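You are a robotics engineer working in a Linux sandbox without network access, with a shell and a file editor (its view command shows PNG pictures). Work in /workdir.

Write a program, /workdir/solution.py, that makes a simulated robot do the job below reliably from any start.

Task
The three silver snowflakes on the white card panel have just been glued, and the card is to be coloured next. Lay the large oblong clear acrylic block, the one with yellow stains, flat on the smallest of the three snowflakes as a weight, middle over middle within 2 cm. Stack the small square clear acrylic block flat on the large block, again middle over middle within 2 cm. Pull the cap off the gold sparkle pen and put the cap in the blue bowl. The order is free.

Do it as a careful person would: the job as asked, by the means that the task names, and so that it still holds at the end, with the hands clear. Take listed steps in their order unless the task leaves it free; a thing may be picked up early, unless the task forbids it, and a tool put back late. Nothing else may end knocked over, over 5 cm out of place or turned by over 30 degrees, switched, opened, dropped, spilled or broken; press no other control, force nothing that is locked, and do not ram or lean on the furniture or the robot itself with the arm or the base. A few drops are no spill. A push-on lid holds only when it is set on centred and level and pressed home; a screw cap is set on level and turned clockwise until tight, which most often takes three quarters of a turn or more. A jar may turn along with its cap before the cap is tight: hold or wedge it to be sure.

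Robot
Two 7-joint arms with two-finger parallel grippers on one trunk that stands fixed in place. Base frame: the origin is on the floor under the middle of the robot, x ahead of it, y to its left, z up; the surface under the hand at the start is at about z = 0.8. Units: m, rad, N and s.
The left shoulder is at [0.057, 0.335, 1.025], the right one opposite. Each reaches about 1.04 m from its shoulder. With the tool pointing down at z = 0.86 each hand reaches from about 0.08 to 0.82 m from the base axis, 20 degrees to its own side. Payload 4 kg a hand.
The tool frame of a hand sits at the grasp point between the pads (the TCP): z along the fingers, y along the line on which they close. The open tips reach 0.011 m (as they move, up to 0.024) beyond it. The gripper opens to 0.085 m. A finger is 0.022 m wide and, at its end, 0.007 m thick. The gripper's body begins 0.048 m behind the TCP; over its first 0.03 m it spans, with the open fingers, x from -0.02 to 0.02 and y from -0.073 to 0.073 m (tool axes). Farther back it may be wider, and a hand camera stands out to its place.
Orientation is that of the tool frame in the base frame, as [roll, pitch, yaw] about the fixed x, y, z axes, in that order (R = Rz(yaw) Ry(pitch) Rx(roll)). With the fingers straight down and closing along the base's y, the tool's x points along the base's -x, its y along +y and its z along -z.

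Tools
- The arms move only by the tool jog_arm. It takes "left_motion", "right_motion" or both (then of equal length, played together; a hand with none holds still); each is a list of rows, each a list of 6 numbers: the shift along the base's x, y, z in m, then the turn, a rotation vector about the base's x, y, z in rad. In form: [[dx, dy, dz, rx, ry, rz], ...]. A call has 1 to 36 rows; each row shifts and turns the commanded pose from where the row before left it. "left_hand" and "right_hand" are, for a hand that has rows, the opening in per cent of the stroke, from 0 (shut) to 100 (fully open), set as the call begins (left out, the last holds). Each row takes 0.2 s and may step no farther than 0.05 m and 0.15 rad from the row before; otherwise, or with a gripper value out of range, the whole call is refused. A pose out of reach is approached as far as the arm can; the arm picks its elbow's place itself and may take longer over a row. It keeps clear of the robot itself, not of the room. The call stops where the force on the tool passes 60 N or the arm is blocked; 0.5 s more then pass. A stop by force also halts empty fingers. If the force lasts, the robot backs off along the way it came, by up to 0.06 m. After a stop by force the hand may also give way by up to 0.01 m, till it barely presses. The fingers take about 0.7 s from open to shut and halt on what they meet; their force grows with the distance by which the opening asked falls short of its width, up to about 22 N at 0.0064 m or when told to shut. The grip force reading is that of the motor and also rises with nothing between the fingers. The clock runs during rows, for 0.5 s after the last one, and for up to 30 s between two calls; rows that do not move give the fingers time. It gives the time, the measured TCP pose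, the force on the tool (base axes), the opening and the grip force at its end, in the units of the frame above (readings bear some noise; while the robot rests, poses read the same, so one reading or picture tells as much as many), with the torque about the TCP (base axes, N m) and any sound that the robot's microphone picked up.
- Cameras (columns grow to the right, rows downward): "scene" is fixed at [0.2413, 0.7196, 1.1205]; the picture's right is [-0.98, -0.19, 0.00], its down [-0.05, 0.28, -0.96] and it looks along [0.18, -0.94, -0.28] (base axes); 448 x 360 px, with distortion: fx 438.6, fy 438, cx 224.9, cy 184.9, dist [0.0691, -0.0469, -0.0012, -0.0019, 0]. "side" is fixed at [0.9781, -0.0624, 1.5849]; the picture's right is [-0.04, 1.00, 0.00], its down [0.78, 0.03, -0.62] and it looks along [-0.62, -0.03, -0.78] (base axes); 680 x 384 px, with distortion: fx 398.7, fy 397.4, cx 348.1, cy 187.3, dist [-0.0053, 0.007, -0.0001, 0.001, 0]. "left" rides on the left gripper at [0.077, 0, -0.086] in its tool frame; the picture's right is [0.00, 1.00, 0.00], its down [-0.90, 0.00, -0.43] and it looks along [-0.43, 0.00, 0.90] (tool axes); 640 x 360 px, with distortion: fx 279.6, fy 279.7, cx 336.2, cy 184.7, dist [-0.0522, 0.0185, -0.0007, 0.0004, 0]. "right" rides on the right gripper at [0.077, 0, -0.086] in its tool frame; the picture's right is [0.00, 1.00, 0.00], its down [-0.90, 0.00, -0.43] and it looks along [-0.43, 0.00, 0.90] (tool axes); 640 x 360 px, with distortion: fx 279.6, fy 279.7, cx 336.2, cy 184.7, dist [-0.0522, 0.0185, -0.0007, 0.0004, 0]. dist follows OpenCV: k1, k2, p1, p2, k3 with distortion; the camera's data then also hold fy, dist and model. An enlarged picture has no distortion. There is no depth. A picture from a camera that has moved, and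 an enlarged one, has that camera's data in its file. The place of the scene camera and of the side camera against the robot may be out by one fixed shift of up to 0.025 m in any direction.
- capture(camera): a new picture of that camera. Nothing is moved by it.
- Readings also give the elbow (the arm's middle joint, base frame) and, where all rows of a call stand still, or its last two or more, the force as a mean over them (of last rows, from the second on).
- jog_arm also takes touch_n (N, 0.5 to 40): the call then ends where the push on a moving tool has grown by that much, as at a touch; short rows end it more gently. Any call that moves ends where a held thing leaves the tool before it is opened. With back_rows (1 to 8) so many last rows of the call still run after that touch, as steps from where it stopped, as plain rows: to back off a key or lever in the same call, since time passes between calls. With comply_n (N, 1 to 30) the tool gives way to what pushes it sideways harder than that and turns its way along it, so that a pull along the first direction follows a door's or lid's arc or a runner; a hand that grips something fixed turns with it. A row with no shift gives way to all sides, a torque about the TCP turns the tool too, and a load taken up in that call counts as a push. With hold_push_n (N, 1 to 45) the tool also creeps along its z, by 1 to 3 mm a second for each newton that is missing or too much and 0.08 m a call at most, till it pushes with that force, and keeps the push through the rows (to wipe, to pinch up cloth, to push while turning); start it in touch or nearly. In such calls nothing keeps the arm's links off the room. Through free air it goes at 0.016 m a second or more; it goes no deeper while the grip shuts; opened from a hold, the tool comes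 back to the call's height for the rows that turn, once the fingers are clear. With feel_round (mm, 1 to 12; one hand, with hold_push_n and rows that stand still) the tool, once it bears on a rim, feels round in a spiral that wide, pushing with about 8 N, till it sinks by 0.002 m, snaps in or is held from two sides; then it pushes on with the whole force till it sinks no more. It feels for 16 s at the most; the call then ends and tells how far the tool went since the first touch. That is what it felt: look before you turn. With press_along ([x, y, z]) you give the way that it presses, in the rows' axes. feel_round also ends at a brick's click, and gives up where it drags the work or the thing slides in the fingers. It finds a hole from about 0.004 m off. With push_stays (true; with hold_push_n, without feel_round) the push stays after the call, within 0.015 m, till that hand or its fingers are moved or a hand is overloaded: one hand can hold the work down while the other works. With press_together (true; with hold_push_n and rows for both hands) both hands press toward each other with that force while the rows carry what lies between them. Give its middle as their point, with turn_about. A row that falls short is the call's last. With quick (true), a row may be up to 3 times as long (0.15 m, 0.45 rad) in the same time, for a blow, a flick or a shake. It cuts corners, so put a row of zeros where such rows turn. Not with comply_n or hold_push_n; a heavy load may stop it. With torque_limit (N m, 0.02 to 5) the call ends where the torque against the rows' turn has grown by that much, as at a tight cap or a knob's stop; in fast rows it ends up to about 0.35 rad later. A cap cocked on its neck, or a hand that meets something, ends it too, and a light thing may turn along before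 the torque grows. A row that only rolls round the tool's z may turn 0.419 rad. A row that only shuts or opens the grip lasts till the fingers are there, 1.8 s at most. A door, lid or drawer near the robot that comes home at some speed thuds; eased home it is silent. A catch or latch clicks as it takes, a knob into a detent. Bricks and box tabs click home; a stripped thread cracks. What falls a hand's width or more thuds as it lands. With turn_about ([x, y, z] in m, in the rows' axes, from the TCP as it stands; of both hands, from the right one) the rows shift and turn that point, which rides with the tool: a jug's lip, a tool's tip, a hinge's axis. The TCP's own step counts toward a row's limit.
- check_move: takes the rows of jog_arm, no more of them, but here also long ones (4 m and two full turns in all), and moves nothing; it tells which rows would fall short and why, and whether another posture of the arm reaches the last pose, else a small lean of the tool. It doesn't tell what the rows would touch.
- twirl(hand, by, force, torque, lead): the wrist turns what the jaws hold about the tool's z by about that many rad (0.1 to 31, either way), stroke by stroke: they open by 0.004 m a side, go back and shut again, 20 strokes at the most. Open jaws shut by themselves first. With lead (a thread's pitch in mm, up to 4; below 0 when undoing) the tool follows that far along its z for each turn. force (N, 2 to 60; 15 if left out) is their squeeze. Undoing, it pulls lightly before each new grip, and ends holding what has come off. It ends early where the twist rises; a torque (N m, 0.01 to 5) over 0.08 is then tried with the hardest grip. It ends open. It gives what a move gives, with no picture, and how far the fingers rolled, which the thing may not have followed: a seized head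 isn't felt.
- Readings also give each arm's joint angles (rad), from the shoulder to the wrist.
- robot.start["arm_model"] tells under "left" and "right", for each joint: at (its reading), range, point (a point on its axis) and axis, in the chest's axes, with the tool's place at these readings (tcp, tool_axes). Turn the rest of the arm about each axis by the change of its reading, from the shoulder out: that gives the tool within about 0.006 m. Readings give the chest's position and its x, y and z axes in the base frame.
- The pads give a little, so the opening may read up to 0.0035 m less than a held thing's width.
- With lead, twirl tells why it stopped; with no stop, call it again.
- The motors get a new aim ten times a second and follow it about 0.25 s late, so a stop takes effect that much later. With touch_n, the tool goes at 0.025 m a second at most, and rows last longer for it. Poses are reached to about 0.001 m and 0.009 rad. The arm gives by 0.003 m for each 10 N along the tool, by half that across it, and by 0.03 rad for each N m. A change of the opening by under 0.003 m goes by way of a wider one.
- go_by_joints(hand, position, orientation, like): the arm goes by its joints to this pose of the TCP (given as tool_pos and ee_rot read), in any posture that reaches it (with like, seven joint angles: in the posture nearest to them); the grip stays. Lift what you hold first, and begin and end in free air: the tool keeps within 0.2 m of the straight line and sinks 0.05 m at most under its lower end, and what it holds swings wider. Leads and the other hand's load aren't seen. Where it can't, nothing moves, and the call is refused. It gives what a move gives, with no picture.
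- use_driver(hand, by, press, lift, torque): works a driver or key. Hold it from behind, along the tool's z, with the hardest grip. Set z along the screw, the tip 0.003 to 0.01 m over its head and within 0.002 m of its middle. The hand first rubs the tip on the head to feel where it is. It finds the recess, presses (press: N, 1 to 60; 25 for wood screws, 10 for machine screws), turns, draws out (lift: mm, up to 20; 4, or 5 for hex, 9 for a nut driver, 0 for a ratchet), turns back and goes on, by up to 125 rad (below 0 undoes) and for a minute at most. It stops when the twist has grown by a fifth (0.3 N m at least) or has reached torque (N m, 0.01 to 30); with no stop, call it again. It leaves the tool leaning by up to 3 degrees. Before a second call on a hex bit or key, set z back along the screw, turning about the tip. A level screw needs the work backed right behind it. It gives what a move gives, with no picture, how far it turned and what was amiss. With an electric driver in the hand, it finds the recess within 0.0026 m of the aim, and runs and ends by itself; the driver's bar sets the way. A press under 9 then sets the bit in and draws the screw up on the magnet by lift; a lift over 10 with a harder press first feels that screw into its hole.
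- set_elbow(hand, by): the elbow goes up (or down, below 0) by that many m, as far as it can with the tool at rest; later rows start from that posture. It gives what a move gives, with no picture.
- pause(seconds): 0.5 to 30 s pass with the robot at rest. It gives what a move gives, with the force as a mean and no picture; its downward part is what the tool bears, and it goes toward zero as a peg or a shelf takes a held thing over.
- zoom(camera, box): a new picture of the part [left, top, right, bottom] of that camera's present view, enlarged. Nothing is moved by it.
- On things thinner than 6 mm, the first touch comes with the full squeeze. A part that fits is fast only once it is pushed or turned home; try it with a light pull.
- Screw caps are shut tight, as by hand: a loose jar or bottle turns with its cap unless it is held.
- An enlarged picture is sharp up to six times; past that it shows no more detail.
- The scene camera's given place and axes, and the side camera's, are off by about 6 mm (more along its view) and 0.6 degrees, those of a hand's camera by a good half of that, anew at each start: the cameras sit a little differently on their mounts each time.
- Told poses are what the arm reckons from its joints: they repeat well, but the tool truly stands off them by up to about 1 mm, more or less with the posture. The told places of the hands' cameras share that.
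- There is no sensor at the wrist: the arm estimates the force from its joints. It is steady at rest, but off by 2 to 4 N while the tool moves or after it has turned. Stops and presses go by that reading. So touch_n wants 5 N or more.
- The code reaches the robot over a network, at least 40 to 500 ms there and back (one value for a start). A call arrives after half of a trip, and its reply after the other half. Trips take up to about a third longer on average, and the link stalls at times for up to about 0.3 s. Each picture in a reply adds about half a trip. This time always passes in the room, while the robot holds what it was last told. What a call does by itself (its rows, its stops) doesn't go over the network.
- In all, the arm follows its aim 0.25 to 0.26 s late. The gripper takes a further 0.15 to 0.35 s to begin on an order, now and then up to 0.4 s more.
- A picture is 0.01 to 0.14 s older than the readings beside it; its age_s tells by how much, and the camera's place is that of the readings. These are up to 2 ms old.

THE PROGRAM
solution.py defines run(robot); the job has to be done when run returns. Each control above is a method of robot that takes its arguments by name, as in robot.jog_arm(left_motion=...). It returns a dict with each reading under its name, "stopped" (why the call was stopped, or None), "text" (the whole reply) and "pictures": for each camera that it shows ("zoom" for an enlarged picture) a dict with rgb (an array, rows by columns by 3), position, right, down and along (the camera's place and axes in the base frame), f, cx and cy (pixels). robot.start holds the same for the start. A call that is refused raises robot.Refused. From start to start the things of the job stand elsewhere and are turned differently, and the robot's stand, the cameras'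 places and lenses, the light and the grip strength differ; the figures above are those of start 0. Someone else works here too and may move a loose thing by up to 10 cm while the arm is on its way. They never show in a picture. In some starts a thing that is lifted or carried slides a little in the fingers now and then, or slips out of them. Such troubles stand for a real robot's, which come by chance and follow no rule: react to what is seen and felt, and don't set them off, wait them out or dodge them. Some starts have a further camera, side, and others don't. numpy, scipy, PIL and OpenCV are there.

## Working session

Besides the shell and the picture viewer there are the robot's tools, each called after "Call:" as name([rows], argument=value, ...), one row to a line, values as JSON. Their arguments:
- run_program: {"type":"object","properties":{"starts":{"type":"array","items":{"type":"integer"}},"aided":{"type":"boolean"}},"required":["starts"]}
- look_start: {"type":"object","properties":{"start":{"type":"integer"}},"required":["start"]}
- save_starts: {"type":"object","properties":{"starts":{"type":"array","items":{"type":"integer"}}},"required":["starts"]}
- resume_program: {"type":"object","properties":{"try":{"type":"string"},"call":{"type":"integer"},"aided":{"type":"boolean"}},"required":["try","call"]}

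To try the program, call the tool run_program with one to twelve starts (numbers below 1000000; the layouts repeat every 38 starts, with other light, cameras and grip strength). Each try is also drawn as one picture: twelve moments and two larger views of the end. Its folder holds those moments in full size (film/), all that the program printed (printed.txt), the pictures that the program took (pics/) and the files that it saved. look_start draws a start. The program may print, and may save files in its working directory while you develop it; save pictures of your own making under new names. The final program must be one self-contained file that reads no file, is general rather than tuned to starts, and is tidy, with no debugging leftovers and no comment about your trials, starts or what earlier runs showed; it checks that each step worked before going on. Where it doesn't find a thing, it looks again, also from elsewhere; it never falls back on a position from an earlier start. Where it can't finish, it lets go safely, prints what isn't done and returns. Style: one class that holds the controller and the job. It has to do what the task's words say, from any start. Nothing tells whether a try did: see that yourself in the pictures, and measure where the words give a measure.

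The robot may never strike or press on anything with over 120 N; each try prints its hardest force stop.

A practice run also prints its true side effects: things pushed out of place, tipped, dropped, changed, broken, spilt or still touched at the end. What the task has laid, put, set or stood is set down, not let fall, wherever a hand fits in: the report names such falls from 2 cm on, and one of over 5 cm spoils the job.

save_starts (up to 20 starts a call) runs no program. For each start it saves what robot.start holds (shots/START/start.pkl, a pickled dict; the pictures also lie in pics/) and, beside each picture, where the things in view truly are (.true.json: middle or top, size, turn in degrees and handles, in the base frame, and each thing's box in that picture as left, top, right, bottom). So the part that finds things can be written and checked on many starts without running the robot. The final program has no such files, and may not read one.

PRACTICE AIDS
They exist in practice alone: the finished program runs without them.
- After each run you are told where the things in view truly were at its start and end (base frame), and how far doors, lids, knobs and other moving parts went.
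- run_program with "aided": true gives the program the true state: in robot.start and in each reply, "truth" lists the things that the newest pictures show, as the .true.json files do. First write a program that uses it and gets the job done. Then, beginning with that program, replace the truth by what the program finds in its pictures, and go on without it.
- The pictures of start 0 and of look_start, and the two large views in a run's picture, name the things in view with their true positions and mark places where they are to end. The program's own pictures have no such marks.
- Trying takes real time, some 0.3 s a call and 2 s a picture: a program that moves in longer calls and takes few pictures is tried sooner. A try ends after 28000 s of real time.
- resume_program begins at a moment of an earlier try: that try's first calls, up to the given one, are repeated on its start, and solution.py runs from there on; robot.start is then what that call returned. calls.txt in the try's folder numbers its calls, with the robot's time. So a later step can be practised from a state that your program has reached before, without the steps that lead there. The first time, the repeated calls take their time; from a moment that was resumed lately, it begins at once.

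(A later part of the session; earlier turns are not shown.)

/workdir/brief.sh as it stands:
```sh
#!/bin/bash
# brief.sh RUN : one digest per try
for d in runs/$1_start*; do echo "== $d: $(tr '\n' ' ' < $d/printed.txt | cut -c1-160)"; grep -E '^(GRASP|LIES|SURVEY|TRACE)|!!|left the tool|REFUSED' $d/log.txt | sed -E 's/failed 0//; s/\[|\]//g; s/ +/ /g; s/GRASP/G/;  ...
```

View /workdir/pics/m.png

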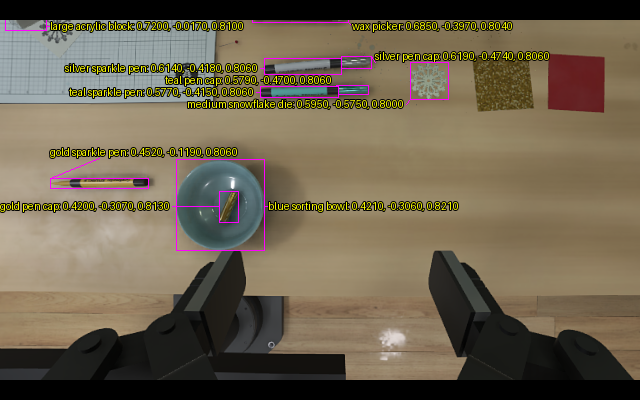

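Call:
run_program(starts=[17,18,19,20,21,22,23], aided=true)

```text
start 17: the program ran to its end; ended at 1009 s after 399 calls; force stops 0; side effects: card panel was pushed out of place; flake large was pushed out of place; picture: runs/011_start17/film.png
truly, at the start (base frame, m): large acrylic block middle [0.486, -0.031, 0.806], turned -90.0 degrees; small silver snowflake middle [0.769, -0.067, 0.804], turned -67.0 degrees; small acrylic block middle [0.411, 0.023, 0.805], turned -82.0 degrees; gold sparkle pen middle [0.506, -0.166, 0.806], turned -90.0 degrees; blue sorting bowl middle [0.484, -0.597, 0.821], turned -121.0 degrees; teal sparkle pen middle [0.627, -0.465, 0.806], turned 92.0 degrees; silver sparkle pen middle [0.664, -0.468, 0.806], turned 95.0 degrees; gold pen cap middle [0.506, -0.11, 0.806], turned -90.0 degrees; fine-tip glue bottle middle [0.506, 0.25, 0.812], turned -90.0 degrees; glue nozzle middle [0.545, 0.25, 0.812], turned -90.0 degrees; teal pen cap middle [0.629, -0.52, 0.806], turned 92.0 degrees; wax picker middle [0.735, -0.447, 0.804], turned -3.0 degrees; silver pen cap middle [0.669, -0.524, 0.806], turned 95.0 degrees; medium silver snowflake middle [0.727, -0.098, 0.804], turned -88.0 degrees; large silver snowflake middle [0.784, -0.134, 0.804], turned -33.0 degrees; white card panel middle [0.768, -0.105, 0.804], turned -129.0 degrees
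truly, at the end (base frame, m): large acrylic block middle [0.813, -0.055, 0.811], turned 2.0 degrees; small silver snowflake middle [0.817, -0.067, 0.804], turned 20.0 degrees; small acrylic block middle [0.814, -0.054, 0.822], turned -82.0 degrees; gold sparkle pen middle [0.506, -0.165, 0.806], turned -90.0 degrees; blue sorting bowl middle [0.484, -0.597, 0.821], turned -121.0 degrees; gold pen cap middle [0.485, -0.598, 0.813], turned -136.0 degrees; fine-tip glue bottle middle [0.506, 0.25, 0.812], turned -90.0 degrees; art brush middle [0.615, 0.52, 0.805], turned -88.0 degrees; teal sparkle pen middle [0.627, -0.465, 0.806], turned 92.0 degrees; glue nozzle middle [0.545, 0.25, 0.812], turned -90.0 degrees; teal pen cap middle [0.629, -0.52, 0.806], turned 92.0 degrees; silver sparkle pen middle [0.664, -0.468, 0.806], turned 95.0 degrees; silver pen cap middle [0.669, -0.524, 0.806], turned 95.0 degrees; medium snowflake die middle [0.645, -0.625, 0.8], turned -90.0 degrees; white background card middle [0.67, 0.3, 0.8], turned -94.0 degrees; wax picker middle [0.735, -0.447, 0.804], turned -3.0 degrees
truly, parts that move: die press crank turns from 0 (shut) to 1440 (open) degrees: 0 at the start, 0 to 0 on the way, 0 at the end; fourth advent drawer slides from 0 (shut) to 92 (open) mm: 0 at the start, 0 to 0 on the way, 0 at the end; eighth advent drawer slides from 0 (shut) to 92 (open) mm: 0 at the start, 0 to 0 on the way, 0 at the end; third advent drawer slides from 0 (shut) to 92 (open) mm: 0 at the start, 0 to 0 on the way, 0 at the end; sixth advent drawer slides from 0 (shut) to 92 (open) mm: 0 at the start, 0 to 0 on the way, 0 at the end; star punch button slides from 0 (shut) to 8 (open) mm: -0 at the start, -0 to -0 on the way, -0 at the end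; front leaf turns from 0 (shut) to 175 (open) degrees: 10 at the start, 10 to 10 on the way, 10 at the end; roller yoke slides from 0 (shut) to 4 (open) mm: -0 at the start, -0 to -0 on the way, -0 at the end
Broke off a step: LookupError('flake')
Not done: large block on the smallest snowflake; small block on the large block
calls 399 views 117 surveys 8 t 1008.5

start 18: the program ran to its end; ended at 294 s after 131 calls; force stops 0; side effects: none; picture: runs/011_start18/film.png
truly, at the start (base frame, m): large acrylic block middle [0.418, -0.18, 0.806], turned -90.0 degrees; small silver snowflake middle [0.769, -0.017, 0.804], turned -67.0 degrees; small acrylic block middle [0.386, 0.028, 0.805], turned -68.0 degrees; gold sparkle pen middle [0.506, -0.116, 0.806], turned -90.0 degrees; blue sorting bowl middle [0.432, -0.426, 0.821], turned -163.0 degrees; teal sparkle pen middle [0.627, -0.415, 0.806], turned 92.0 degrees; silver sparkle pen middle [0.664, -0.418, 0.806], turned 95.0 degrees; gold pen cap middle [0.506, -0.06, 0.806], turned -90.0 degrees; teal pen cap middle [0.629, -0.47, 0.806], turned 92.0 degrees; glue nozzle middle [0.545, 0.3, 0.812], turned -90.0 degrees; fine-tip glue bottle middle [0.506, 0.3, 0.812], turned -90.0 degrees; silver pen cap middle [0.669, -0.474, 0.806], turned 95.0 degrees; wax picker middle [0.735, -0.397, 0.804], turned -3.0 degrees; medium silver snowflake middle [0.727, -0.048, 0.804], turned -88.0 degrees; cream note card middle [0.755, 0.225, 0.8], turned -87.0 degrees; medium snowflake die middle [0.645, -0.575, 0.8], turned -90.0 degrees
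truly, at the end (base frame, m): large acrylic block middle [0.77, -0.017, 0.81], turned -34.0 degrees; small silver snowflake middle [0.769, -0.017, 0.804], turned -67.0 degrees; small acrylic block middle [0.768, -0.017, 0.821], turned -98.0 degrees; gold sparkle pen middle [0.507, -0.115, 0.806], turned -90.0 degrees; blue sorting bowl middle [0.432, -0.426, 0.821], turned -163.0 degrees; gold pen cap middle [0.433, -0.426, 0.813], turned -141.0 degrees; fine-tip glue bottle middle [0.506, 0.3, 0.812], turned -90.0 degrees; glue nozzle middle [0.545, 0.3, 0.812], turned -90.0 degrees; teal pen cap middle [0.629, -0.47, 0.806], turned 92.0 degrees; teal sparkle pen middle [0.627, -0.415, 0.806], turned 92.0 degrees; art brush middle [0.615, 0.57, 0.805], turned -88.0 degrees; silver sparkle pen middle [0.664, -0.418, 0.806], turned 95.0 degrees; silver pen cap middle [0.669, -0.474, 0.806], turned 95.0 degrees; medium snowflake die middle [0.645, -0.575, 0.8], turned -90.0 degrees; white background card middle [0.67, 0.35, 0.8], turned -94.0 degrees; gold glitter card middle [0.645, -0.68, 0.8], turned -86.0 degrees
Done.
calls 131 views 35 surveys 1 t 293.6

start 19: the program ran to its end; ended at 275 s after 118 calls; force stops 0; side effects: none; picture: runs/011_start19/film.png
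truly, at the start (base frame, m): large acrylic block middle [0.48, -0.037, 0.806], turned -90.0 degrees; small silver snowflake middle [0.669, -0.067, 0.804], turned -67.0 degrees; small acrylic block middle [0.277, 0.147, 0.805], turned 38.0 degrees; gold sparkle pen middle [0.406, -0.166, 0.806], turned -90.0 degrees; blue sorting bowl middle [0.407, -0.47, 0.821], turned 110.0 degrees; glue nozzle middle [0.445, 0.25, 0.812], turned -90.0 degrees; fine-tip glue bottle middle [0.406, 0.25, 0.812], turned -90.0 degrees; white background card middle [0.57, 0.3, 0.8], turned -94.0 degrees; cream note card middle [0.655, 0.175, 0.8], turned -87.0 degrees; ink blending tool middle [0.675, 0.285, 0.832], turned -90.0 degrees; teal sparkle pen middle [0.527, -0.465, 0.806], turned 92.0 degrees; gold pen cap middle [0.406, -0.11, 0.806], turned -90.0 degrees; silver sparkle pen middle [0.564, -0.468, 0.806], turned 95.0 degrees; blue ink pad lid middle [0.755, 0.175, 0.812], turned -95.0 degrees; noel stamp middle [0.735, 0.27, 0.813], turned -100.0 degrees; wax picker middle [0.635, -0.447, 0.804], turned -3.0 degrees
truly, at the end (base frame, m): large acrylic block middle [0.67, -0.068, 0.81], turned -75.0 degrees; small silver snowflake middle [0.669, -0.067, 0.804], turned -67.0 degrees; small acrylic block middle [0.668, -0.065, 0.821], turned -6.0 degrees; gold sparkle pen middle [0.406, -0.166, 0.806], turned -90.0 degrees; blue sorting bowl middle [0.407, -0.47, 0.821], turned 110.0 degrees; gold pen cap middle [0.409, -0.469, 0.813], turned 179.0 degrees; teal sparkle pen middle [0.527, -0.465, 0.806], turned 92.0 degrees; art brush middle [0.515, 0.52, 0.805], turned -88.0 degrees; teal pen cap middle [0.529, -0.52, 0.806], turned 92.0 degrees; silver sparkle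 pen middle [0.564, -0.468, 0.806], turned 95.0 degrees; fine-tip glue bottle middle [0.406, 0.25, 0.812], turned -90.0 degrees; glue nozzle middle [0.445, 0.25, 0.812], turned -90.0 degrees; silver pen cap middle [0.569, -0.524, 0.806], turned 95.0 degrees; red stopper pin middle [0.598, -0.345, 0.802], turned -165.0 degrees; medium snowflake die middle [0.545, -0.625, 0.8], turned -90.0 degrees; white background card middle [0.57, 0.3, 0.8], turned -94.0 degrees
Done.
calls 118 views 32 surveys 1 t 274.5

start 20: the program ran to its end; ended at 297 s after 119 calls; force stops 0; side effects: none; picture: runs/011_start20/film.png
truly, at the start (base frame, m): large acrylic block middle [0.402, -0.152, 0.806], turned -90.0 degrees; small silver snowflake middle [0.769, -0.017, 0.804], turned -67.0 degrees; small acrylic block middle [0.414, -0.042, 0.805], turned 85.0 degrees; gold sparkle pen middle [0.506, -0.116, 0.806], turned -90.0 degrees; blue sorting bowl middle [0.404, -0.565, 0.821], turned -40.0 degrees; teal sparkle pen middle [0.627, -0.414, 0.806], turned 92.0 degrees; silver sparkle pen middle [0.664, -0.418, 0.806], turned 95.0 degrees; gold pen cap middle [0.506, -0.06, 0.806], turned -90.0 degrees; teal pen cap middle [0.629, -0.47, 0.806], turned 92.0 degrees; fine-tip glue bottle middle [0.505, 0.3, 0.812], turned -90.0 degrees; wax picker middle [0.735, -0.397, 0.804], turned -3.0 degrees; glue nozzle middle [0.545, 0.3, 0.812], turned -90.0 degrees; silver pen cap middle [0.669, -0.474, 0.806], turned 95.0 degrees; medium silver snowflake middle [0.727, -0.047, 0.804], turned -88.0 degrees; large silver snowflake middle [0.784, -0.084, 0.804], turned -33.0 degrees; white card panel middle [0.768, -0.055, 0.804], turned -129.0 degrees
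truly, at the end (base frame, m): large acrylic block middle [0.77, -0.015, 0.81], turned -30.0 degrees; small silver snowflake middle [0.769, -0.017, 0.804], turned -67.0 degrees; small acrylic block middle [0.768, -0.014, 0.821], turned 70.0 degrees; gold sparkle pen middle [0.506, -0.116, 0.806], turned -90.0 degrees; blue sorting bowl middle [0.404, -0.565, 0.821], turned -40.0 degrees; gold pen cap middle [0.403, -0.567, 0.813], turned -90.0 degrees; fine-tip glue bottle middle [0.505, 0.3, 0.812], turned -90.0 degrees; glue nozzle middle [0.545, 0.3, 0.812], turned -90.0 degrees; teal pen cap middle [0.629, -0.47, 0.806], turned 92.0 degrees; teal sparkle pen middle [0.627, -0.414, 0.806], turned 92.0 degrees; art brush middle [0.615, 0.57, 0.805], turned -88.0 degrees; silver sparkle pen middle [0.664, -0.418, 0.806], turned 95.0 degrees; silver pen cap middle [0.669, -0.474, 0.806], turned 95.0 degrees; medium snowflake die middle [0.645, -0.575, 0.8], turned -90.0 degrees; white background card middle [0.67, 0.35, 0.8], turned -94.0 degrees; red stopper pin middle [0.698, -0.295, 0.802], turned -165.0 degrees
truly, parts that move: die press crank turns from 0 (shut) to 1440 (open) degrees: 0 at the start, 0 to 0 on the way, 0 at the end
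Done.
calls 119 views 32 surveys 1 t 296.9

start 21: the program ran to its end; ended at 351 s after 154 calls; force stops 0; side effects: none; picture: runs/011_start21/film.png
truly, at the start (base frame, m): large acrylic block middle [0.308, 0.215, 0.806], turned -90.0 degrees; small silver snowflake middle [0.669, 0.033, 0.804], turned -67.0 degrees; small acrylic block middle [0.393, 0.148, 0.805], turned 18.0 degrees; gold sparkle pen middle [0.406, -0.066, 0.806], turned -90.0 degrees; blue sorting bowl middle [0.309, -0.393, 0.821], turned -26.0 degrees; glue nozzle middle [0.445, 0.35, 0.812], turned -90.0 degrees; gold pen cap middle [0.406, -0.01, 0.806], turned -90.0 degrees; fine-tip glue bottle middle [0.406, 0.35, 0.812], turned -90.0 degrees; white background card middle [0.57, 0.4, 0.8], turned -94.0 degrees; ink blending tool middle [0.675, 0.385, 0.832], turned -90.0 degrees; cream note card middle [0.655, 0.275, 0.8], turned -87.0 degrees; art brush middle [0.515, 0.62, 0.805], turned -88.0 degrees; noel stamp middle [0.735, 0.37, 0.813], turned -100.0 degrees; medium silver snowflake middle [0.627, 0.002, 0.804], turned -88.0 degrees; blue ink pad lid middle [0.755, 0.275, 0.812], turned -95.0 degrees; blue ink pad middle [0.755, 0.275, 0.807], turned -95.0 degrees
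truly, at the end (base frame, m): large acrylic block middle [0.67, 0.034, 0.81], turned -101.0 degrees; small silver snowflake middle [0.669, 0.033, 0.804], turned -67.0 degrees; small acrylic block middle [0.671, 0.034, 0.821], turned -6.0 degrees; gold sparkle pen middle [0.407, -0.065, 0.806], turned -90.0 degrees; blue sorting bowl middle [0.309, -0.393, 0.821], turned -26.0 degrees; gold pen cap middle [0.31, -0.393, 0.813], turned -59.0 degrees; fine-tip glue bottle middle [0.406, 0.35, 0.812], turned -90.0 degrees; glue nozzle middle [0.445, 0.35, 0.812], turned -90.0 degrees; teal pen cap middle [0.529, -0.42, 0.806], turned 92.0 degrees; teal sparkle pen middle [0.527, -0.365, 0.806], turned 92.0 degrees; medium snowflake die middle [0.545, -0.525, 0.8], turned -90.0 degrees; silver pen cap middle [0.569, -0.424, 0.806], turned 95.0 degrees; white background card middle [0.57, 0.4, 0.8], turned -94.0 degrees; silver sparkle pen middle [0.564, -0.368, 0.806], turned 95.0 degrees; art brush middle [0.515, 0.62, 0.805], turned -88.0 degrees; gold glitter card middle [0.545, -0.63, 0.8], turned -86.0 degrees
Done.
calls 154 views 42 surveys 1 t 350.5

start 22: the program ran to its end; ended at 255 s after 119 calls; force stops 0; side effects: none; picture: runs/011_start22/film.png
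truly, at the start (base frame, m): large acrylic block middle [0.35, 0.167, 0.806], turned -90.0 degrees; small silver snowflake middle [0.719, 0.033, 0.804], turned -67.0 degrees; small acrylic block middle [0.519, 0.275, 0.805], turned 2.0 degrees; gold sparkle pen middle [0.456, -0.066, 0.806], turned -90.0 degrees; blue sorting bowl middle [0.487, -0.269, 0.821], turned -6.0 degrees; glue nozzle middle [0.495, 0.35, 0.812], turned -90.0 degrees; gold pen cap middle [0.456, -0.01, 0.806], turned -90.0 degrees; fine-tip glue bottle middle [0.456, 0.35, 0.812], turned -90.0 degrees; white background card middle [0.62, 0.4, 0.8], turned -94.0 degrees; ink blending tool middle [0.725, 0.385, 0.832], turned -90.0 degrees; art brush middle [0.565, 0.62, 0.805], turned -88.0 degrees; cream note card middle [0.705, 0.275, 0.8], turned -87.0 degrees; medium silver snowflake middle [0.677, 0.002, 0.804], turned -88.0 degrees; noel stamp middle [0.785, 0.37, 0.813], turned -100.0 degrees; teal sparkle pen middle [0.577, -0.365, 0.806], turned 92.0 degrees; white card panel middle [0.718, -0.005, 0.804], turned -129.0 degrees
truly, at the end (base frame, m): large acrylic block middle [0.72, 0.03, 0.81], turned -120.0 degrees; small silver snowflake middle [0.719, 0.033, 0.804], turned -67.0 degrees; small acrylic block middle [0.719, 0.031, 0.821], turned -32.0 degrees; gold sparkle pen middle [0.456, -0.066, 0.806], turned -90.0 degrees; blue sorting bowl middle [0.487, -0.269, 0.821], turned -6.0 degrees; fine-tip glue bottle middle [0.456, 0.35, 0.812], turned -90.0 degrees; glue nozzle middle [0.495, 0.35, 0.812], turned -90.0 degrees; teal pen cap middle [0.579, -0.42, 0.806], turned 92.0 degrees; gold pen cap middle [0.487, -0.266, 0.813], turned -50.0 degrees; teal sparkle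 pen middle [0.577, -0.365, 0.806], turned 92.0 degrees; medium snowflake die middle [0.595, -0.525, 0.8], turned -90.0 degrees; silver pen cap middle [0.619, -0.424, 0.806], turned 95.0 degrees; art brush middle [0.565, 0.62, 0.805], turned -88.0 degrees; white background card middle [0.62, 0.4, 0.8], turned -94.0 degrees; silver sparkle pen middle [0.614, -0.368, 0.806], turned 95.0 degrees; gold glitter card middle [0.595, -0.63, 0.8], turned -86.0 degrees
Done.
calls 119 views 32 surveys 1 t 254.7

start 23: the program ran to its end; ended at 341 s after 133 calls; force stops 0; side effects: none; picture: runs/011_start23/film.png
truly, at the start (base frame, m): large acrylic block middle [0.388, 0.194, 0.806], turned -90.0 degrees; small silver snowflake middle [0.669, -0.017, 0.804], turned -67.0 degrees; small acrylic block middle [0.301, -0.023, 0.805], turned -139.0 degrees; gold sparkle pen middle [0.406, -0.116, 0.806], turned -90.0 degrees; blue sorting bowl middle [0.302, -0.476, 0.821], turned 106.0 degrees; teal sparkle pen middle [0.527, -0.415, 0.806], turned 92.0 degrees; silver sparkle pen middle [0.564, -0.418, 0.806], turned 95.0 degrees; gold pen cap middle [0.406, -0.06, 0.806], turned -90.0 degrees; glue nozzle middle [0.445, 0.3, 0.812], turned -90.0 degrees; fine-tip glue bottle middle [0.406, 0.3, 0.812], turned -90.0 degrees; wax picker middle [0.635, -0.397, 0.804], turned -3.0 degrees; medium silver snowflake middle [0.627, -0.048, 0.804], turned -88.0 degrees; teal pen cap middle [0.529, -0.47, 0.806], turned 92.0 degrees; white background card middle [0.57, 0.35, 0.8], turned -94.0 degrees; large silver snowflake middle [0.684, -0.084, 0.804], turned -33.0 degrees; silver pen cap middle [0.569, -0.474, 0.806], turned 95.0 degrees
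truly, at the end (base frame, m): large acrylic block middle [0.67, -0.015, 0.81], turned -90.0 degrees; small silver snowflake middle [0.669, -0.017, 0.804], turned -67.0 degrees; small acrylic block middle [0.67, -0.018, 0.821], turned -94.0 degrees; gold sparkle pen middle [0.405, -0.116, 0.806], turned -90.0 degrees; blue sorting bowl middle [0.302, -0.476, 0.821], turned 106.0 degrees; gold pen cap middle [0.303, -0.476, 0.813], turned 177.0 degrees; fine-tip glue bottle middle [0.406, 0.3, 0.812], turned -90.0 degrees; teal pen cap middle [0.529, -0.47, 0.806], turned 92.0 degrees; glue nozzle middle [0.445, 0.3, 0.812], turned -90.0 degrees; teal sparkle pen middle [0.527, -0.415, 0.806], turned 92.0 degrees; art brush middle [0.515, 0.57, 0.805], turned -88.0 degrees; silver sparkle pen middle [0.564, -0.418, 0.806], turned 95.0 degrees; silver pen cap middle [0.569, -0.474, 0.806], turned 95.0 degrees; medium snowflake die middle [0.545, -0.575, 0.8], turned -90.0 degrees; white background card middle [0.57, 0.35, 0.8], turned -94.0 degrees; wax picker middle [0.635, -0.397, 0.804], turned -3.0 degrees
truly, parts that move: die press crank turns from 0 (shut) to 1440 (open) degrees: 0 at the start, 0 to 0 on the way, 0 at the end
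Done.
calls 133 views 35 surveys 1 t 341.3
```

```bash
cd /workdir && ./brief.sh 011 | cut -c1-700; grep -v r0.34 runs/011_start17/log.txt | grep -v clutter | cut -c1-210 | sed 's/ q \[[^]]*\]//; s/ F \[/ [/; s/stopped in row [0-9]* ([a-z ]*)://' | sed -n '/GRASP large/,$p' | head -78
```

```text
== runs/011_start17: Broke off a step: LookupError('flake') Not done: large block on the smallest snowflake; small block on the large block calls 399 views 117 surveys 8 t 1008.5 
SURVEY|L large flake False|G large right 90. 60. |L large flake False|G large left 282. 282. | !! REFUSED go_by_joints it found no way there; nothing moved| !! check left hand would fall short: row 2 (row 2: joint 4 at its end (1 is at the shoulder); short by 0.012 |G large left 302. 302. failed 1|G large left 322. 322. failed 2|G large right 339. 339. failed 2|L large flake False|G large right 339. 354. |L large flake True|L small large False|G small right 7. 7. |T0.81|L small large False|G small right -2. -2. |T0.88|G small right -2. -2. failed 1|T0.91|G small right -0. -0. failed 2|T0.89|G small right -0. -0. failed 3|T0.89|G small right -0. 30. failed 4|T0.92|G small right -2. 13. failed
== runs/011_start18: Done. calls 131 views 35 surveys 1 t 293.6 
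SURVEY|L large flake False|G large left 270. 330. |G large right 90. 60. failed 1|G large left 266. 325. failed 1|L large flake True|L small large False|G small left 21. -9. |T0.85|L small large True|L cap bowl False|G cap right 90. 60. |L cap bowl True|L large flake True|T0.80|L small large True|
== runs/011_start19: Done. calls 118 views 32 surveys 1 t 274.5 
SURVEY|L large flake False|G large left 270. 285. |L large flake True|L small large False|G small right 39. -6. |T0.88|L small large True|L cap bowl False|G cap right 90. 60. |L cap bowl True|L large flake True|T0.87|L small large True|
== runs/011_start20: Done. calls 119 views 32 surveys 1 t 296.9 
SURVEY|L large flake False|G large left 270. 330. |L large flake True|L small large False|G small left 356. 340. |T0.82|L small large True|L cap bowl False|G cap right 90. 45. |L cap bowl True|L large flake True|T0.80|L small large True|
== runs/011_start21: Done. calls 154 views 42 surveys 1 t 350.5 
SURVEY|L large flake False|G large right 90. 75. |SLIP@26|L large flake False|G large right 78. 78. |G large right 79. 79. |L large flake True|L small large False|G small right 18. 3. |G small right 106. 76. failed 1|G small right 114. 84. failed 1|T0.83|L small large True|L cap bowl False|G cap left 270. 270. |L cap bowl True|L large flake True|T0.81|L small large True|
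== runs/011_start22: Done. calls 119 views 32 surveys 1 t 254.7 
SURVEY|L large flake False|G large right 90. 60. |L large flake True|L small large False|G small right 88. 58. |T0.71|L small large True|L cap bowl False|G cap left 270. 270. |L cap bowl True|L large flake True|T0.74|L small large True|
== runs/011_start23: Done. calls 133 views 35 surveys 1 t 341.3 
SURVEY|L large flake False|G large right 90. 60. |G large right 90. 60. failed 1|G large right 90. 90. failed 1|L large flake True|L small large False|G small left 220. 266. |T0.79|L small large True| !! REFUSED go_by_joints it found no way there; nothing moved|L cap bowl False|G cap right 270. 240. |L cap bowl True|L large flake True|T0.78|L small large True|
GRASP large right [90. 60.] failed 0
  15 t64.3 go_ right [0.4917, -0.0713, 0.9503] [-0.2, 3.0, 3.0] w 0.0851 0.2  
FIND large v6 r0.13 score 0.81 [ 0.4852 -0.0292] 90 err [-0.8  1.8] 0.5s
  18 t67.4 jog right [0.4848, -0.0319, 0.8873] [-0.4, 3.0, 2.7] w 0.0803 0.2  
  19 t70.1 jog right [0.4854, -0.033, 0.8529] [1.4, 0.2, 0.6] w 0.0803 0.1  
FIND large v7 r0.03 score 0.83 [ 0.4858 -0.0308] 92 err [-0.2  0.2] 0.5s
  21 t73.2 jog right [0.4851, -0.0332, 0.8232] [-1.5, 0.1, -0.4] w 0.0803 0.1  
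  22 t75.3 jog right [0.485, -0.0333, 0.8245] [-1.5, -0.4, 0.2] w 0.064 29.9  
      truth large acrylic block [0.485, -0.031, 0.806] -90.0 -> [0.485, -0.031, 0.851] -90.0 1
  23 t76.9 jog right [0.4846, -0.033, 0.8699] [-0.4, -0.9, -1.5] w 0.064 30.2  
      truth large acrylic block [0.485, -0.031, 0.851] -90.0 -> [0.727, -0.145, 0.851] -120.0 1
  24 t80.6 jog right [0.7262, -0.1468, 0.8692] [-0.9, -0.1, -1.5] w 0.064 29.8  
FIND flake v8 r0.13 score 0.88 [ 0.7687 -0.0672] 0 err [-0.3 -0.2] 1.0s
      truth large acrylic block [0.727, -0.144, 0.851] -120.0 -> [0.77, -0.068, 0.851] -120.0 0
  26 t83.9 jog right [0.7692, -0.0704, 0.8691] [-1.0, 0.1, -2.8] w 0.064 30.0  
      truth large acrylic block [0.77, -0.068, 0.851] -120.0 -> [0.77, -0.067, 0.822] -120.0 0
  27 t86.2 jog right [0.7689, -0.0694, 0.8404] [-0.2, -0.4, -0.2] w 0.064 29.5  
      truth large acrylic block [0.77, -0.067, 0.822] -120.0 -> [0.77, -0.067, 0.811] -120.0 1
      truth large silver snowflake [0.784, -0.134, 0.804] -33.0 -> [0.784, -0.134, 0.807] -33.0 6
  28 t89.7 jog right [0.7692, -0.0692, 0.8298] [0.3, 0.4, 1.8] w 0.064 29.9  the force on the tool changed by as much as was asked; the 
  29 t91.7 jog right [0.7696, -0.0697, 0.8294] [0.1, 0.1, 1.3] w 0.08 0.0  
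      truth large acrylic block [0.771, -0.069, 0.812] -116.0 -> [0.772, -0.073, 0.812] -108.0 3
  30 t93.6 jog right [0.7688, -0.0703, 0.8899] [1.5, -0.4, 0.7] w 0.08 0.1  
  31 t95.5 jog right [0.7687, -0.0704, 0.9496] [0.8, -0.2, -0.4] w 0.0851 0.0  
      truth large acrylic block [0.772, -0.075, 0.812] -102.0 -> [0.774, -0.079, 0.812] -85.0 2
      truth white card panel [0.77, -0.102, 0.805] -125.0 -> [0.773, -0.1, 0.805] -120.0 1
      truth large silver snowflake [0.783, -0.131, 0.807] -39.0 -> [0.784, -0.128, 0.807] -42.0 6
  32 t100.0 go_ right [0.7316, -0.0775, 0.9503] [0.5, -1.1, 2.3] w 0.0851 0.0  
FIND flake v9 r0.13 score 0.58 [ 0.7706 -0.0652] 3 err [ 3.6 -4.2] 1.1s
  34 t102.9 go_ right [0.732, -0.0757, 0.9505] [0.4, -0.4, 2.4] w 0.0851 0.0  
FIND large v10 r0.045 score 0.77 [ 0.7777 -0.0799] 102 err [2.7 0.1] 0.2s
LIES large flake False
GRASP large left [282. 282.] failed 0
      truth large acrylic block [0.775, -0.08, 0.812] -77.0 -> [0.775, -0.076, 0.812] -69.0 2
  36 t107.6 go_ right [0.3798, -0.4498, 1.0601] [0.9, -1.1, 1.0] w 0.0851 0.0  
  !! REFUSED go_by_joints it found no way there; nothing moved
      truth large acrylic block [0.775, -0.076, 0.812] -69.0 -> [0.777, -0.072, 0.812] -59.0 2
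      truth white card panel [0.774, -0.098, 0.805] -117.0 -> [0.778, -0.094, 0.805] -106.0 1
      truth medium silver snowflake [0.732, -0.098, 0.806] -75.0 -> [0.736, -0.102, 0.806] -64.0 4
      truth large silver snowflake [0.784, -0.126, 0.807] -44.0 -> [0.786, -0.121, 0.807] -48.0 6
  38 t112.6 jog left [0.7646, -0.0368, 0.9501] [5.6, -4.2, 0.3] w 0.0851 0.1  {'left hand out of reach, approached as far as the arm can': 'row 16 (row 16: joint 4 at i
FIND large v11 r0.13 score 0.71 [ 0.7779 -0.0728] 122 err [ 0.9 -0.8] 0.3s
  !! check left hand would fall short: row 2 (row 2: joint 4 at its end (1 is at the shoulder); short by 0.012 m and 0.0 rad; another posture of the arm reaches the last pose)
  41 t115.7 jog left [0.7648, -0.0364, 0.9504] [4.9, -4.0, -1.3] w 0.0803 0.2  
  42 t117.4 jog left [0.764, -0.0364, 0.9498] [5.6, -3.0, 0.1] w 0.0851 0.2  
GRASP large left [302. 302.] failed 1
      truth large acrylic block [0.781, -0.07, 0.812] -46.0 -> [0.784, -0.068, 0.812] -38.0 2
      truth large silver snowflake [0.786, -0.117, 0.807] -52.0 -> [0.787, -0.114, 0.807] -54.0 5
  43 t119.9 go_ left [0.7572, -0.0389, 0.9499] [4.5, -3.1, 0.0] w 0.0851 0.0  
FIND large v12 r0.13 score 0.75 [ 0.7845 -0.0691] 142 err [ 0.5 -2.1] 0.4s
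  46 t123.0 jog left [0.7814, -0.0668, 0.8881] [6.0, -4.4, 0.7] w 0.0803 0.0  
      truth large acrylic block [0.788, -0.064, 0.812] -29.0 -> [0.793, -0.063, 0.812] -23.0 2
  47 t125.6 jog left [0.7816, -0.0669, 0.8532] [-1.0, 0.5, 0.0] w 0.0803 0.0  
      truth large acrylic block [0.793, -0.063, 0.812] -23.0 -> [0.799, -0.071, 0.812] -15.0 2
  48 t128.1 jog left [0.7815, -0.0666, 0.8222] [1.2, 0.2, 0.3] w 0.0803 0.1  
      truth large acrylic block [0.799, -0.071, 0.812] -15.0 -> [0.804, -0.077, 0.812] -24.0 4
      truth small silver snowflake [0.764, -0.052, 0.804] -25.0 -> [0.768, -0.052, 0.804] -29.0 1
  49 t130.1 jog left [0.7826, -0.0673, 0.8271] [0.1, -0.2, 6.6] w 0.0701 29.8  
  50 t132.4 jog left [0.7824, -0.0673, 0.8272] [0.9, -2.1, -0.3] w 0.0803 0.1  
      truth large acrylic block [0.804, -0.076, 0.811] -23.0 -> [0.806, -0.073, 0.811] -22.0 2
  51 t134.4 jog left [0.7817, -0.0669, 0.8857] [1.4, -0.9, 0.6] w 0.0803 0.0  
  52 t136.2 jog left [0.7811, -0.0672, 0.9499] [1.1, -0.9, 0.0] w 0.0851 0.0  
GRASP large left [322. 322.] failed 2
  53 t137.9 go_ left [0.7532, -0.0442, 0.9508] [3.5, -1.2, 0.6] w 0.0851 0.1  
FIND large v13 r0.13 score 0.68 [ 0.8102 -0.0697] 159 err [ 2.2 -0.7] 0.5s
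GRASP large right [339. 339.] failed 2
      truth large acrylic block [0.808, -0.069, 0.811] -20.0 -> [0.81, -0.064, 0.811] -17.0 2
  55 t143.3 go_ left [0.3795, 0.4499, 1.0604] [1.7, -0.1, 1.3] w 0.0851 0.1  
      truth large acrylic block [0.81, -0.064, 0.811] -17.0 -> [0.816, -0.053, 0.811] -19.0 1
      truth white card panel [0.791, -0.085, 0.804] -93.0 -> [0.798, -0.083, 0.805] -89.0 1
      truth medium silver snowflake [0.749, -0.099, 0.806] -49.0 -> [0.755, -0.1, 0.806] -44.0 5
      truth large silver snowflake [0.789, -0.11, 0.807] -66.0 -> [0.79, -0.107, 0.807] -76.0 5
  56 t149.5 go_ right [0.7725, -0.0551, 0.9501] [1.4, 0.3, 3.8] w 0.0851 0.0  
FIND large v14 r0.13 score 0.75 [ 0.8181 -0.0534] 162 err [ 2.1 -0.4] 0.4s
  59 t152.6 jog right [0.8147, -0.0525, 0.8879] [-0.1, 0.2, 1.8] w 0.08 0.0  
  60 t155.2 jog right [0.8148, -0.0526, 0.8522] [0.6, -0.6, -0.1] w 0.08 0.2  
  61 t157.6 jog right [0.8149, -0.0527, 0.823] [0.3, 0.6, 1.4] w 0.08 0.1  
      truth large acrylic block [0.82, -0.05, 0.811] -19.0 -> [0.82, -0.054, 0.811] -20.0 0
```

```bash
cd /workdir && python3 - <<'EOF'
import pickle,numpy as np,cv2
from PIL import Image
ims=[pickle.load(open(f'runs/011_start17/view_{k:03d}.pkl','rb'))['rgb'][60:260,190:490] for k in (5,9,11)]
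Image.fromarray(np.hstack([cv2.resize(i,None,fx=1.5,fy=1.5,interpolation=cv2.INTER_CUBIC) for i in ims])).save('pics/m.png')
v=pickle.load(open('runs/011_start17/view_005.pkl','rb'))
for n in ('large silver snowflake','medium silver snowflake','small silver snowflake','white card panel','grid paper pad'): print({k:x for k,x in v['truth'][n].items() if k!='box'})
EOF
grep -l 'truth.*snowflake' runs/*/log.txt; grep -h 'row 2[0-9]\|row 1[0-9]' runs/01[01]_start*/log.txt | grep 'w 0.06' | awk '{print $7,$9,$10,$11,$14}' | tr '\n' ';'
cp solution.py dev_solution.py
cat > solution.py <<'EOF'
import numpy as np
def run(robot):
    st=robot.start
    def show(tag,r):
        T={t['name']:t for t in r.get('truth') or []}
        print(tag,r['right_tool_pos'][2],'Fz',r['right_contact_force'][2],[(n[:7],T[n]['centre'][2],T[n].get('tilt')) for n in ('large acrylic block','large silver snowflake','medium silver snowflake') if n in T])
    z=st['right_tool_pos'][2]
    r=robot.jog_arm(right_motion=[[0,0,(0.8335-z)/4,0,0,0]]*4+[[0]*6]*3); show('pre',r)
    for k in range(12):
        r=robot.jog_arm(right_motion=[[0,0,-0.00025,0,0,0]]*3+[[0]*6]*3); show(k,r)
    r=robot.jog_arm(right_motion=[[0,0,0.003,0,0,0]]*4+[[0]*6]*3); show('up',r)
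EOF
```

```text
{'name': 'large silver snowflake', 'centre': [0.784, -0.134, 0.804], 'size': [0.07, 0.061, 0.0], 'yaw': -33.0, 'tilt': 0, 'foot_top_z': [0.804, 0.804]}
{'name': 'medium silver snowflake', 'centre': [0.727, -0.098, 0.804], 'size': [0.05, 0.05, 0.0], 'yaw': -88.0, 'tilt': 0, 'foot_top_z': [0.804, 0.804]}
{'name': 'small silver snowflake', 'centre': [0.769, -0.067, 0.804], 'size': [0.035, 0.031, 0.0], 'yaw': -67.0, 'tilt': 0, 'foot_top_z': [0.804, 0.804]}
{'name': 'white card panel', 'centre': [0.768, -0.105, 0.804], 'size': [0.108, 0.14, 0.001], 'yaw': -129.0, 'tilt': 0, 'foot_top_z': [0.803, 0.804]}
{'name': 'grid paper pad', 'centre': [0.774, -0.111, 0.802], 'size': [0.432, 0.318, 0.004], 'yaw': -90.0, 'tilt': 0, 'foot_top_z': [0.8, 0.803]}
runs/011_start17/log.txt
0.8323] [0.5, -0.4, -0.3] 43.7;0.8273] [-1.2, 0.3, 0.1] 41.2;0.8279] [-0.6, 1.6, 0.2] 24.8;0.8276] [0.2, 0.6, 0.4] 43.0;0.8272] [0.8, -1.1, 0.3] 43.4;0.8283] [0.6, 0.5, 0.0] 24.6;0.8269] [-1.1, 1.9, -0.2] 21.8;0.8298] [0.3, 0.4, 1.8] 29.9;0.826] [0.4, -0.3, 0.1] 29.5;0.8252] [-0.7, -1.0, 2.0] 29.5;0.8283] [-0.2, 0.1, 1.8] 39.1;0.8294] [-0.8, -0.9, -0.6] 34.6;0.8281] [-0.6, 0.3, 1.5] 38.7;0.8254] [-1.2, 0.6, -0.7] 41.0;0.8273] [-0.3, 1.1, 0.0] 32.9;0.8273] [0.1, 0.5, -0.7] 26.9;
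```

View /workdir/pics/m.png

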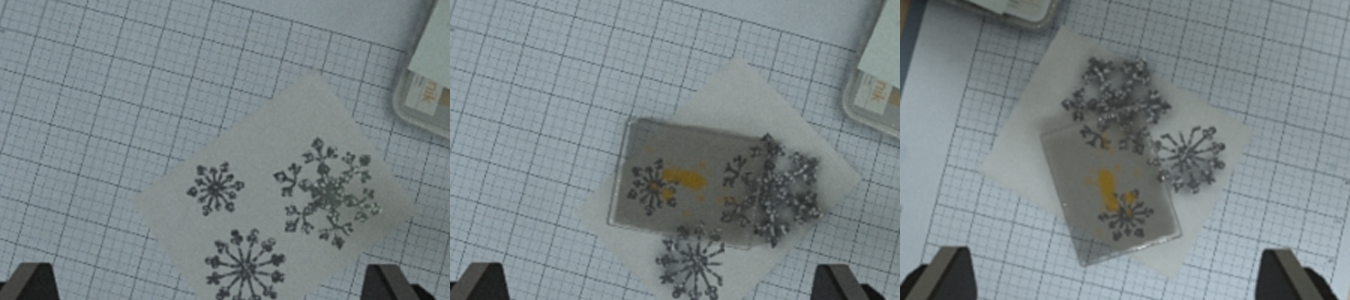

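Call:
resume_program(try="runs/011_start17", call=27, aided=true)

```text
start 17: the program ran to its end; ended at 115 s after 14 calls; force stops 0; side effects: block large is still touched; picture: runs/012_start17/film.png
truly, at the start (base frame, m): large acrylic block middle [0.486, -0.031, 0.806], turned -90.0 degrees; small silver snowflake middle [0.769, -0.067, 0.804], turned -67.0 degrees; small acrylic block middle [0.411, 0.023, 0.805], turned -82.0 degrees; gold sparkle pen middle [0.506, -0.166, 0.806], turned -90.0 degrees; blue sorting bowl middle [0.484, -0.597, 0.821], turned -121.0 degrees; teal sparkle pen middle [0.627, -0.465, 0.806], turned 92.0 degrees; silver sparkle pen middle [0.664, -0.468, 0.806], turned 95.0 degrees; gold pen cap middle [0.506, -0.11, 0.806], turned -90.0 degrees; fine-tip glue bottle middle [0.506, 0.25, 0.812], turned -90.0 degrees; glue nozzle middle [0.545, 0.25, 0.812], turned -90.0 degrees; teal pen cap middle [0.629, -0.52, 0.806], turned 92.0 degrees; wax picker middle [0.735, -0.447, 0.804], turned -3.0 degrees; silver pen cap middle [0.669, -0.524, 0.806], turned 95.0 degrees; medium silver snowflake middle [0.727, -0.098, 0.804], turned -88.0 degrees; large silver snowflake middle [0.784, -0.134, 0.804], turned -33.0 degrees; white card panel middle [0.768, -0.105, 0.804], turned -129.0 degrees
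truly, at the end (base frame, m): large acrylic block middle [0.77, -0.068, 0.82], turned -120.0 degrees; small silver snowflake middle [0.769, -0.068, 0.804], turned -67.0 degrees; small acrylic block middle [0.411, 0.023, 0.805], turned -82.0 degrees; gold sparkle pen middle [0.506, -0.166, 0.806], turned -90.0 degrees; blue sorting bowl middle [0.484, -0.597, 0.821], turned -121.0 degrees; white card panel middle [0.768, -0.105, 0.804], turned -129.0 degrees; grid paper pad middle [0.774, -0.111, 0.802], turned -90.0 degrees; medium silver snowflake middle [0.727, -0.098, 0.804], turned -88.0 degrees; large silver snowflake middle [0.784, -0.134, 0.804], turned -33.0 degrees; practice card middle [0.906, -0.243, 0.816], turned -100.0 degrees; scratched cutting plate middle [0.9, -0.258, 0.814], turned -96.0 degrees; frosted base plate middle [0.902, -0.262, 0.807], turned -97.0 degrees; yellow plastic shim middle [0.908, -0.259, 0.812], turned -93.0 degrees; aqua snowflake middle [0.881, -0.278, 0.817], turned -77.0 degrees; cream note card middle [0.755, 0.175, 0.8], turned -87.0 degrees; blue ink pad lid middle [0.855, 0.175, 0.812], turned -95.0 degrees
pre 0.8334 Fz 0.8 [('large a', 0.815, 0), ('large s', 0.804, 0), ('medium ', 0.804, 0)]
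0 0.8334 Fz 0.7 [('large a', 0.815, 0), ('large s', 0.804, 0), ('medium ', 0.804, 0)]
1 0.8322 Fz 1.2 [('large a', 0.814, 0), ('large s', 0.804, 0), ('medium ', 0.804, 0)]
2 0.8322 Fz 1.3 [('large a', 0.814, 0), ('large s', 0.804, 0), ('medium ', 0.804, 0)]
3 0.8316 Fz 1.3 [('large a', 0.813, 0), ('large s', 0.804, 0), ('medium ', 0.804, 0)]
4 0.831 Fz 0.8 [('large a', 0.813, 0), ('large s', 0.804, 0), ('medium ', 0.804, 0)]
5 0.8307 Fz 1.0 [('large a', 0.812, 0), ('large s', 0.804, 0), ('medium ', 0.804, 0)]
6 0.8295 Fz 0.6 [('large a', 0.811, 0), ('large s', 0.804, 0), ('medium ', 0.804, 0)]
7 0.8295 Fz 0.7 [('large a', 0.811, 0), ('large s', 0.804, 0), ('medium ', 0.804, 0)]
8 0.8288 Fz 2.0 [('large a', 0.81, 0), ('large s', 0.804, 0), ('medium ', 0.804, 0)]
9 0.8288 Fz 2.3 [('large a', 0.81, 0), ('large s', 0.804, 0), ('medium ', 0.804, 0)]
10 0.8288 Fz 3.8 [('large a', 0.81, 0), ('large s', 0.804, 0), ('medium ', 0.804, 0)]
11 0.8288 Fz 5.2 [('large a', 0.81, 0), ('large s', 0.804, 0), ('medium ', 0.804, 0)]
up 0.8387 Fz 0.0 [('large a', 0.82, 0), ('large s', 0.804, 0), ('medium ', 0.804, 0)]
```

```bash
cd /workdir && cat > solution.py <<'EOF'
import numpy as np
def run(robot):
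    r=robot.start
    def show(tag,r):
        T={t['name']:t for t in r.get('truth') or []}
        tl=[T[n].get('tilt') for n in ('large acrylic block','large silver snowflake','medium silver snowflake') if n in T]
        print(tag,r['right_tool_pos'][2],'Fz',r['right_contact_force'][2],tl,end=' | ')
        return max(tl[1:],default=0)
    def to(z,n,**k):
        return robot.jog_arm(right_motion=[[0,0,(z-r['right_tool_pos'][2])/n,0,0,0]]*n,**k)
    r=to(0.8148,26,touch_n=6); show('orig',r); r=to(0.84,4); show('up',r); print()
    for depth in (0.002,0.003,0.004,0.006,0.009):
        r=to(0.8288-depth,15); show(depth,r); r=to(0.84,4); show('up',r); print()
    for k in range(6):
        r=to(0.8148,26,touch_n=6); show('orig',r); r=to(0.84,4); show('up',r); print()
EOF
```

```text
(no output)
```

Call:
resume_program(try="runs/011_start17", call=27, aided=true)

```text
start 17: the program ran to its end; ended at 153 s after 24 calls; force stops 0; side effects: block large is still touched; picture: runs/013_start17/film.png
truly, at the start (base frame, m): large acrylic block middle [0.486, -0.031, 0.806], turned -90.0 degrees; small silver snowflake middle [0.769, -0.067, 0.804], turned -67.0 degrees; small acrylic block middle [0.411, 0.023, 0.805], turned -82.0 degrees; gold sparkle pen middle [0.506, -0.166, 0.806], turned -90.0 degrees; blue sorting bowl middle [0.484, -0.597, 0.821], turned -121.0 degrees; teal sparkle pen middle [0.627, -0.465, 0.806], turned 92.0 degrees; silver sparkle pen middle [0.664, -0.468, 0.806], turned 95.0 degrees; gold pen cap middle [0.506, -0.11, 0.806], turned -90.0 degrees; fine-tip glue bottle middle [0.506, 0.25, 0.812], turned -90.0 degrees; glue nozzle middle [0.545, 0.25, 0.812], turned -90.0 degrees; teal pen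 cap middle [0.629, -0.52, 0.806], turned 92.0 degrees; wax picker middle [0.735, -0.447, 0.804], turned -3.0 degrees; silver pen cap middle [0.669, -0.524, 0.806], turned 95.0 degrees; medium silver snowflake middle [0.727, -0.098, 0.804], turned -88.0 degrees; large silver snowflake middle [0.784, -0.134, 0.804], turned -33.0 degrees; white card panel middle [0.768, -0.105, 0.804], turned -129.0 degrees
truly, at the end (base frame, m): large acrylic block middle [0.77, -0.068, 0.821], turned -120.0 degrees; small silver snowflake middle [0.769, -0.067, 0.804], turned -67.0 degrees; small acrylic block middle [0.411, 0.023, 0.805], turned -82.0 degrees; gold sparkle pen middle [0.506, -0.166, 0.806], turned -90.0 degrees; blue sorting bowl middle [0.484, -0.597, 0.821], turned -121.0 degrees; white card panel middle [0.768, -0.105, 0.804], turned -129.0 degrees; grid paper pad middle [0.774, -0.111, 0.802], turned -90.0 degrees; medium silver snowflake middle [0.727, -0.098, 0.804], turned -88.0 degrees; large silver snowflake middle [0.784, -0.134, 0.804], turned -33.0 degrees; practice card middle [0.906, -0.243, 0.816], turned -100.0 degrees; scratched cutting plate middle [0.9, -0.258, 0.814], turned -96.0 degrees; frosted base plate middle [0.902, -0.262, 0.807], turned -97.0 degrees; yellow plastic shim middle [0.908, -0.259, 0.812], turned -93.0 degrees; aqua snowflake middle [0.881, -0.278, 0.817], turned -77.0 degrees; cream note card middle [0.755, 0.175, 0.8], turned -87.0 degrees; blue ink pad lid middle [0.855, 0.175, 0.812], turned -95.0 degrees
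orig 0.8287 Fz 1.2 [0, 0, 0] | up 0.8402 Fz 1.4 [0, 0, 0] | 
0.002 0.8287 Fz 4.0 [0, 0, 0] | up 0.8374 Fz -0.9 [0, 0, 0] | 
0.003 0.8288 Fz 4.6 [0, 0, 0] | up 0.8367 Fz 0.2 [0, 0, 0] | 
0.004 0.8289 Fz 6.0 [0, 0, 0] | up 0.836 Fz -0.4 [0, 0, 0] | 
0.006 0.829 Fz 8.4 [0, 0, 0] | up 0.8334 Fz -0.3 [0, 0, 0] | 
0.009 0.8288 Fz 9.6 [0, 0, 0] | up 0.8313 Fz 0.8 [0, 0, 0] | 
orig 0.8288 Fz 1.5 [0, 0, 0] | up 0.8404 Fz 0.4 [0, 0, 0] | 
orig 0.8286 Fz 0.5 [0, 0, 0] | up 0.8397 Fz -0.7 [0, 0, 0] | 
orig 0.8288 Fz -0.2 [0, 0, 0] | up 0.8399 Fz -2.2 [0, 0, 0] | 
orig 0.8289 Fz 1.1 [0, 0, 0] | up 0.8397 Fz -0.7 [0, 0, 0] | 
orig 0.8287 Fz 0.6 [0, 0, 0] | up 0.8401 Fz -0.8 [0, 0, 0] | 
orig 0.8288 Fz 2.7 [0, 0, 0] | up 0.8398 Fz 0.5 [0, 0, 0] |
```

```bash
cd /workdir && cat > solution.py <<'EOF'
import numpy as np
from scipy.spatial.transform import Rotation
def run(robot):
    r=robot.start; rng=np.random.default_rng(1)
    def tl(r):
        T={t['name']:t for t in r.get('truth') or []}
        return [T[n].get('tilt') if n in T else -1 for n in ('large acrylic block','large silver snowflake','medium silver snowflake','small silver snowflake')]
    def to(z,n,**k):
        return robot.jog_arm(right_motion=[[0,0,(z-r['right_tool_pos'][2])/n,0,0,0]]*n,**k)
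    print('at28',r['right_tool_pos'],r['right_contact_force'],r['right_moment'],tl(r))
    for k in range(2):
        r=robot.jog_arm(right_motion=[[0]*6]*5); print('rest',r['right_tool_pos'],r['right_contact_force'],r['right_moment'],tl(r))
    r=to(0.84,4); print('up',tl(r))
    r=robot.jog_arm(right_motion=[[0]*6]*5); print('rest',tl(r))
    R0=Rotation.from_euler('xyz',r['right_ee_rot']); xy0=np.array([0.7692,-0.0692])
    bad=0; out=[]
    for k in range(60):
        tilt=rng.uniform(-1,1,2)*.02; az=rng.uniform(-.3,.5)
        R=Rotation.from_rotvec([*tilt,0])*Rotation.from_rotvec([0,0,az])*R0
        d=np.r_[np.r_[xy0+rng.uniform(-.003,.003,2),0.835]-r['right_tool_pos'],(R*Rotation.from_euler('xyz',r['right_ee_rot']).inv()).as_rotvec()]
        r=robot.jog_arm(right_motion=[(d/8).tolist()]*8)
        r=to(0.818,17,touch_n=6); a=tl(r); z=r['right_tool_pos'][2]
        r=to(0.837,2); b=tl(r)
        if max(a[1:])>0 or max(b[1:])>0: bad+=1; out.append((k,round(az,2),np.round(tilt,3).tolist(),z,a,b))
    print('bad',bad,out[:8])
EOF
```

```text
(no output)
```

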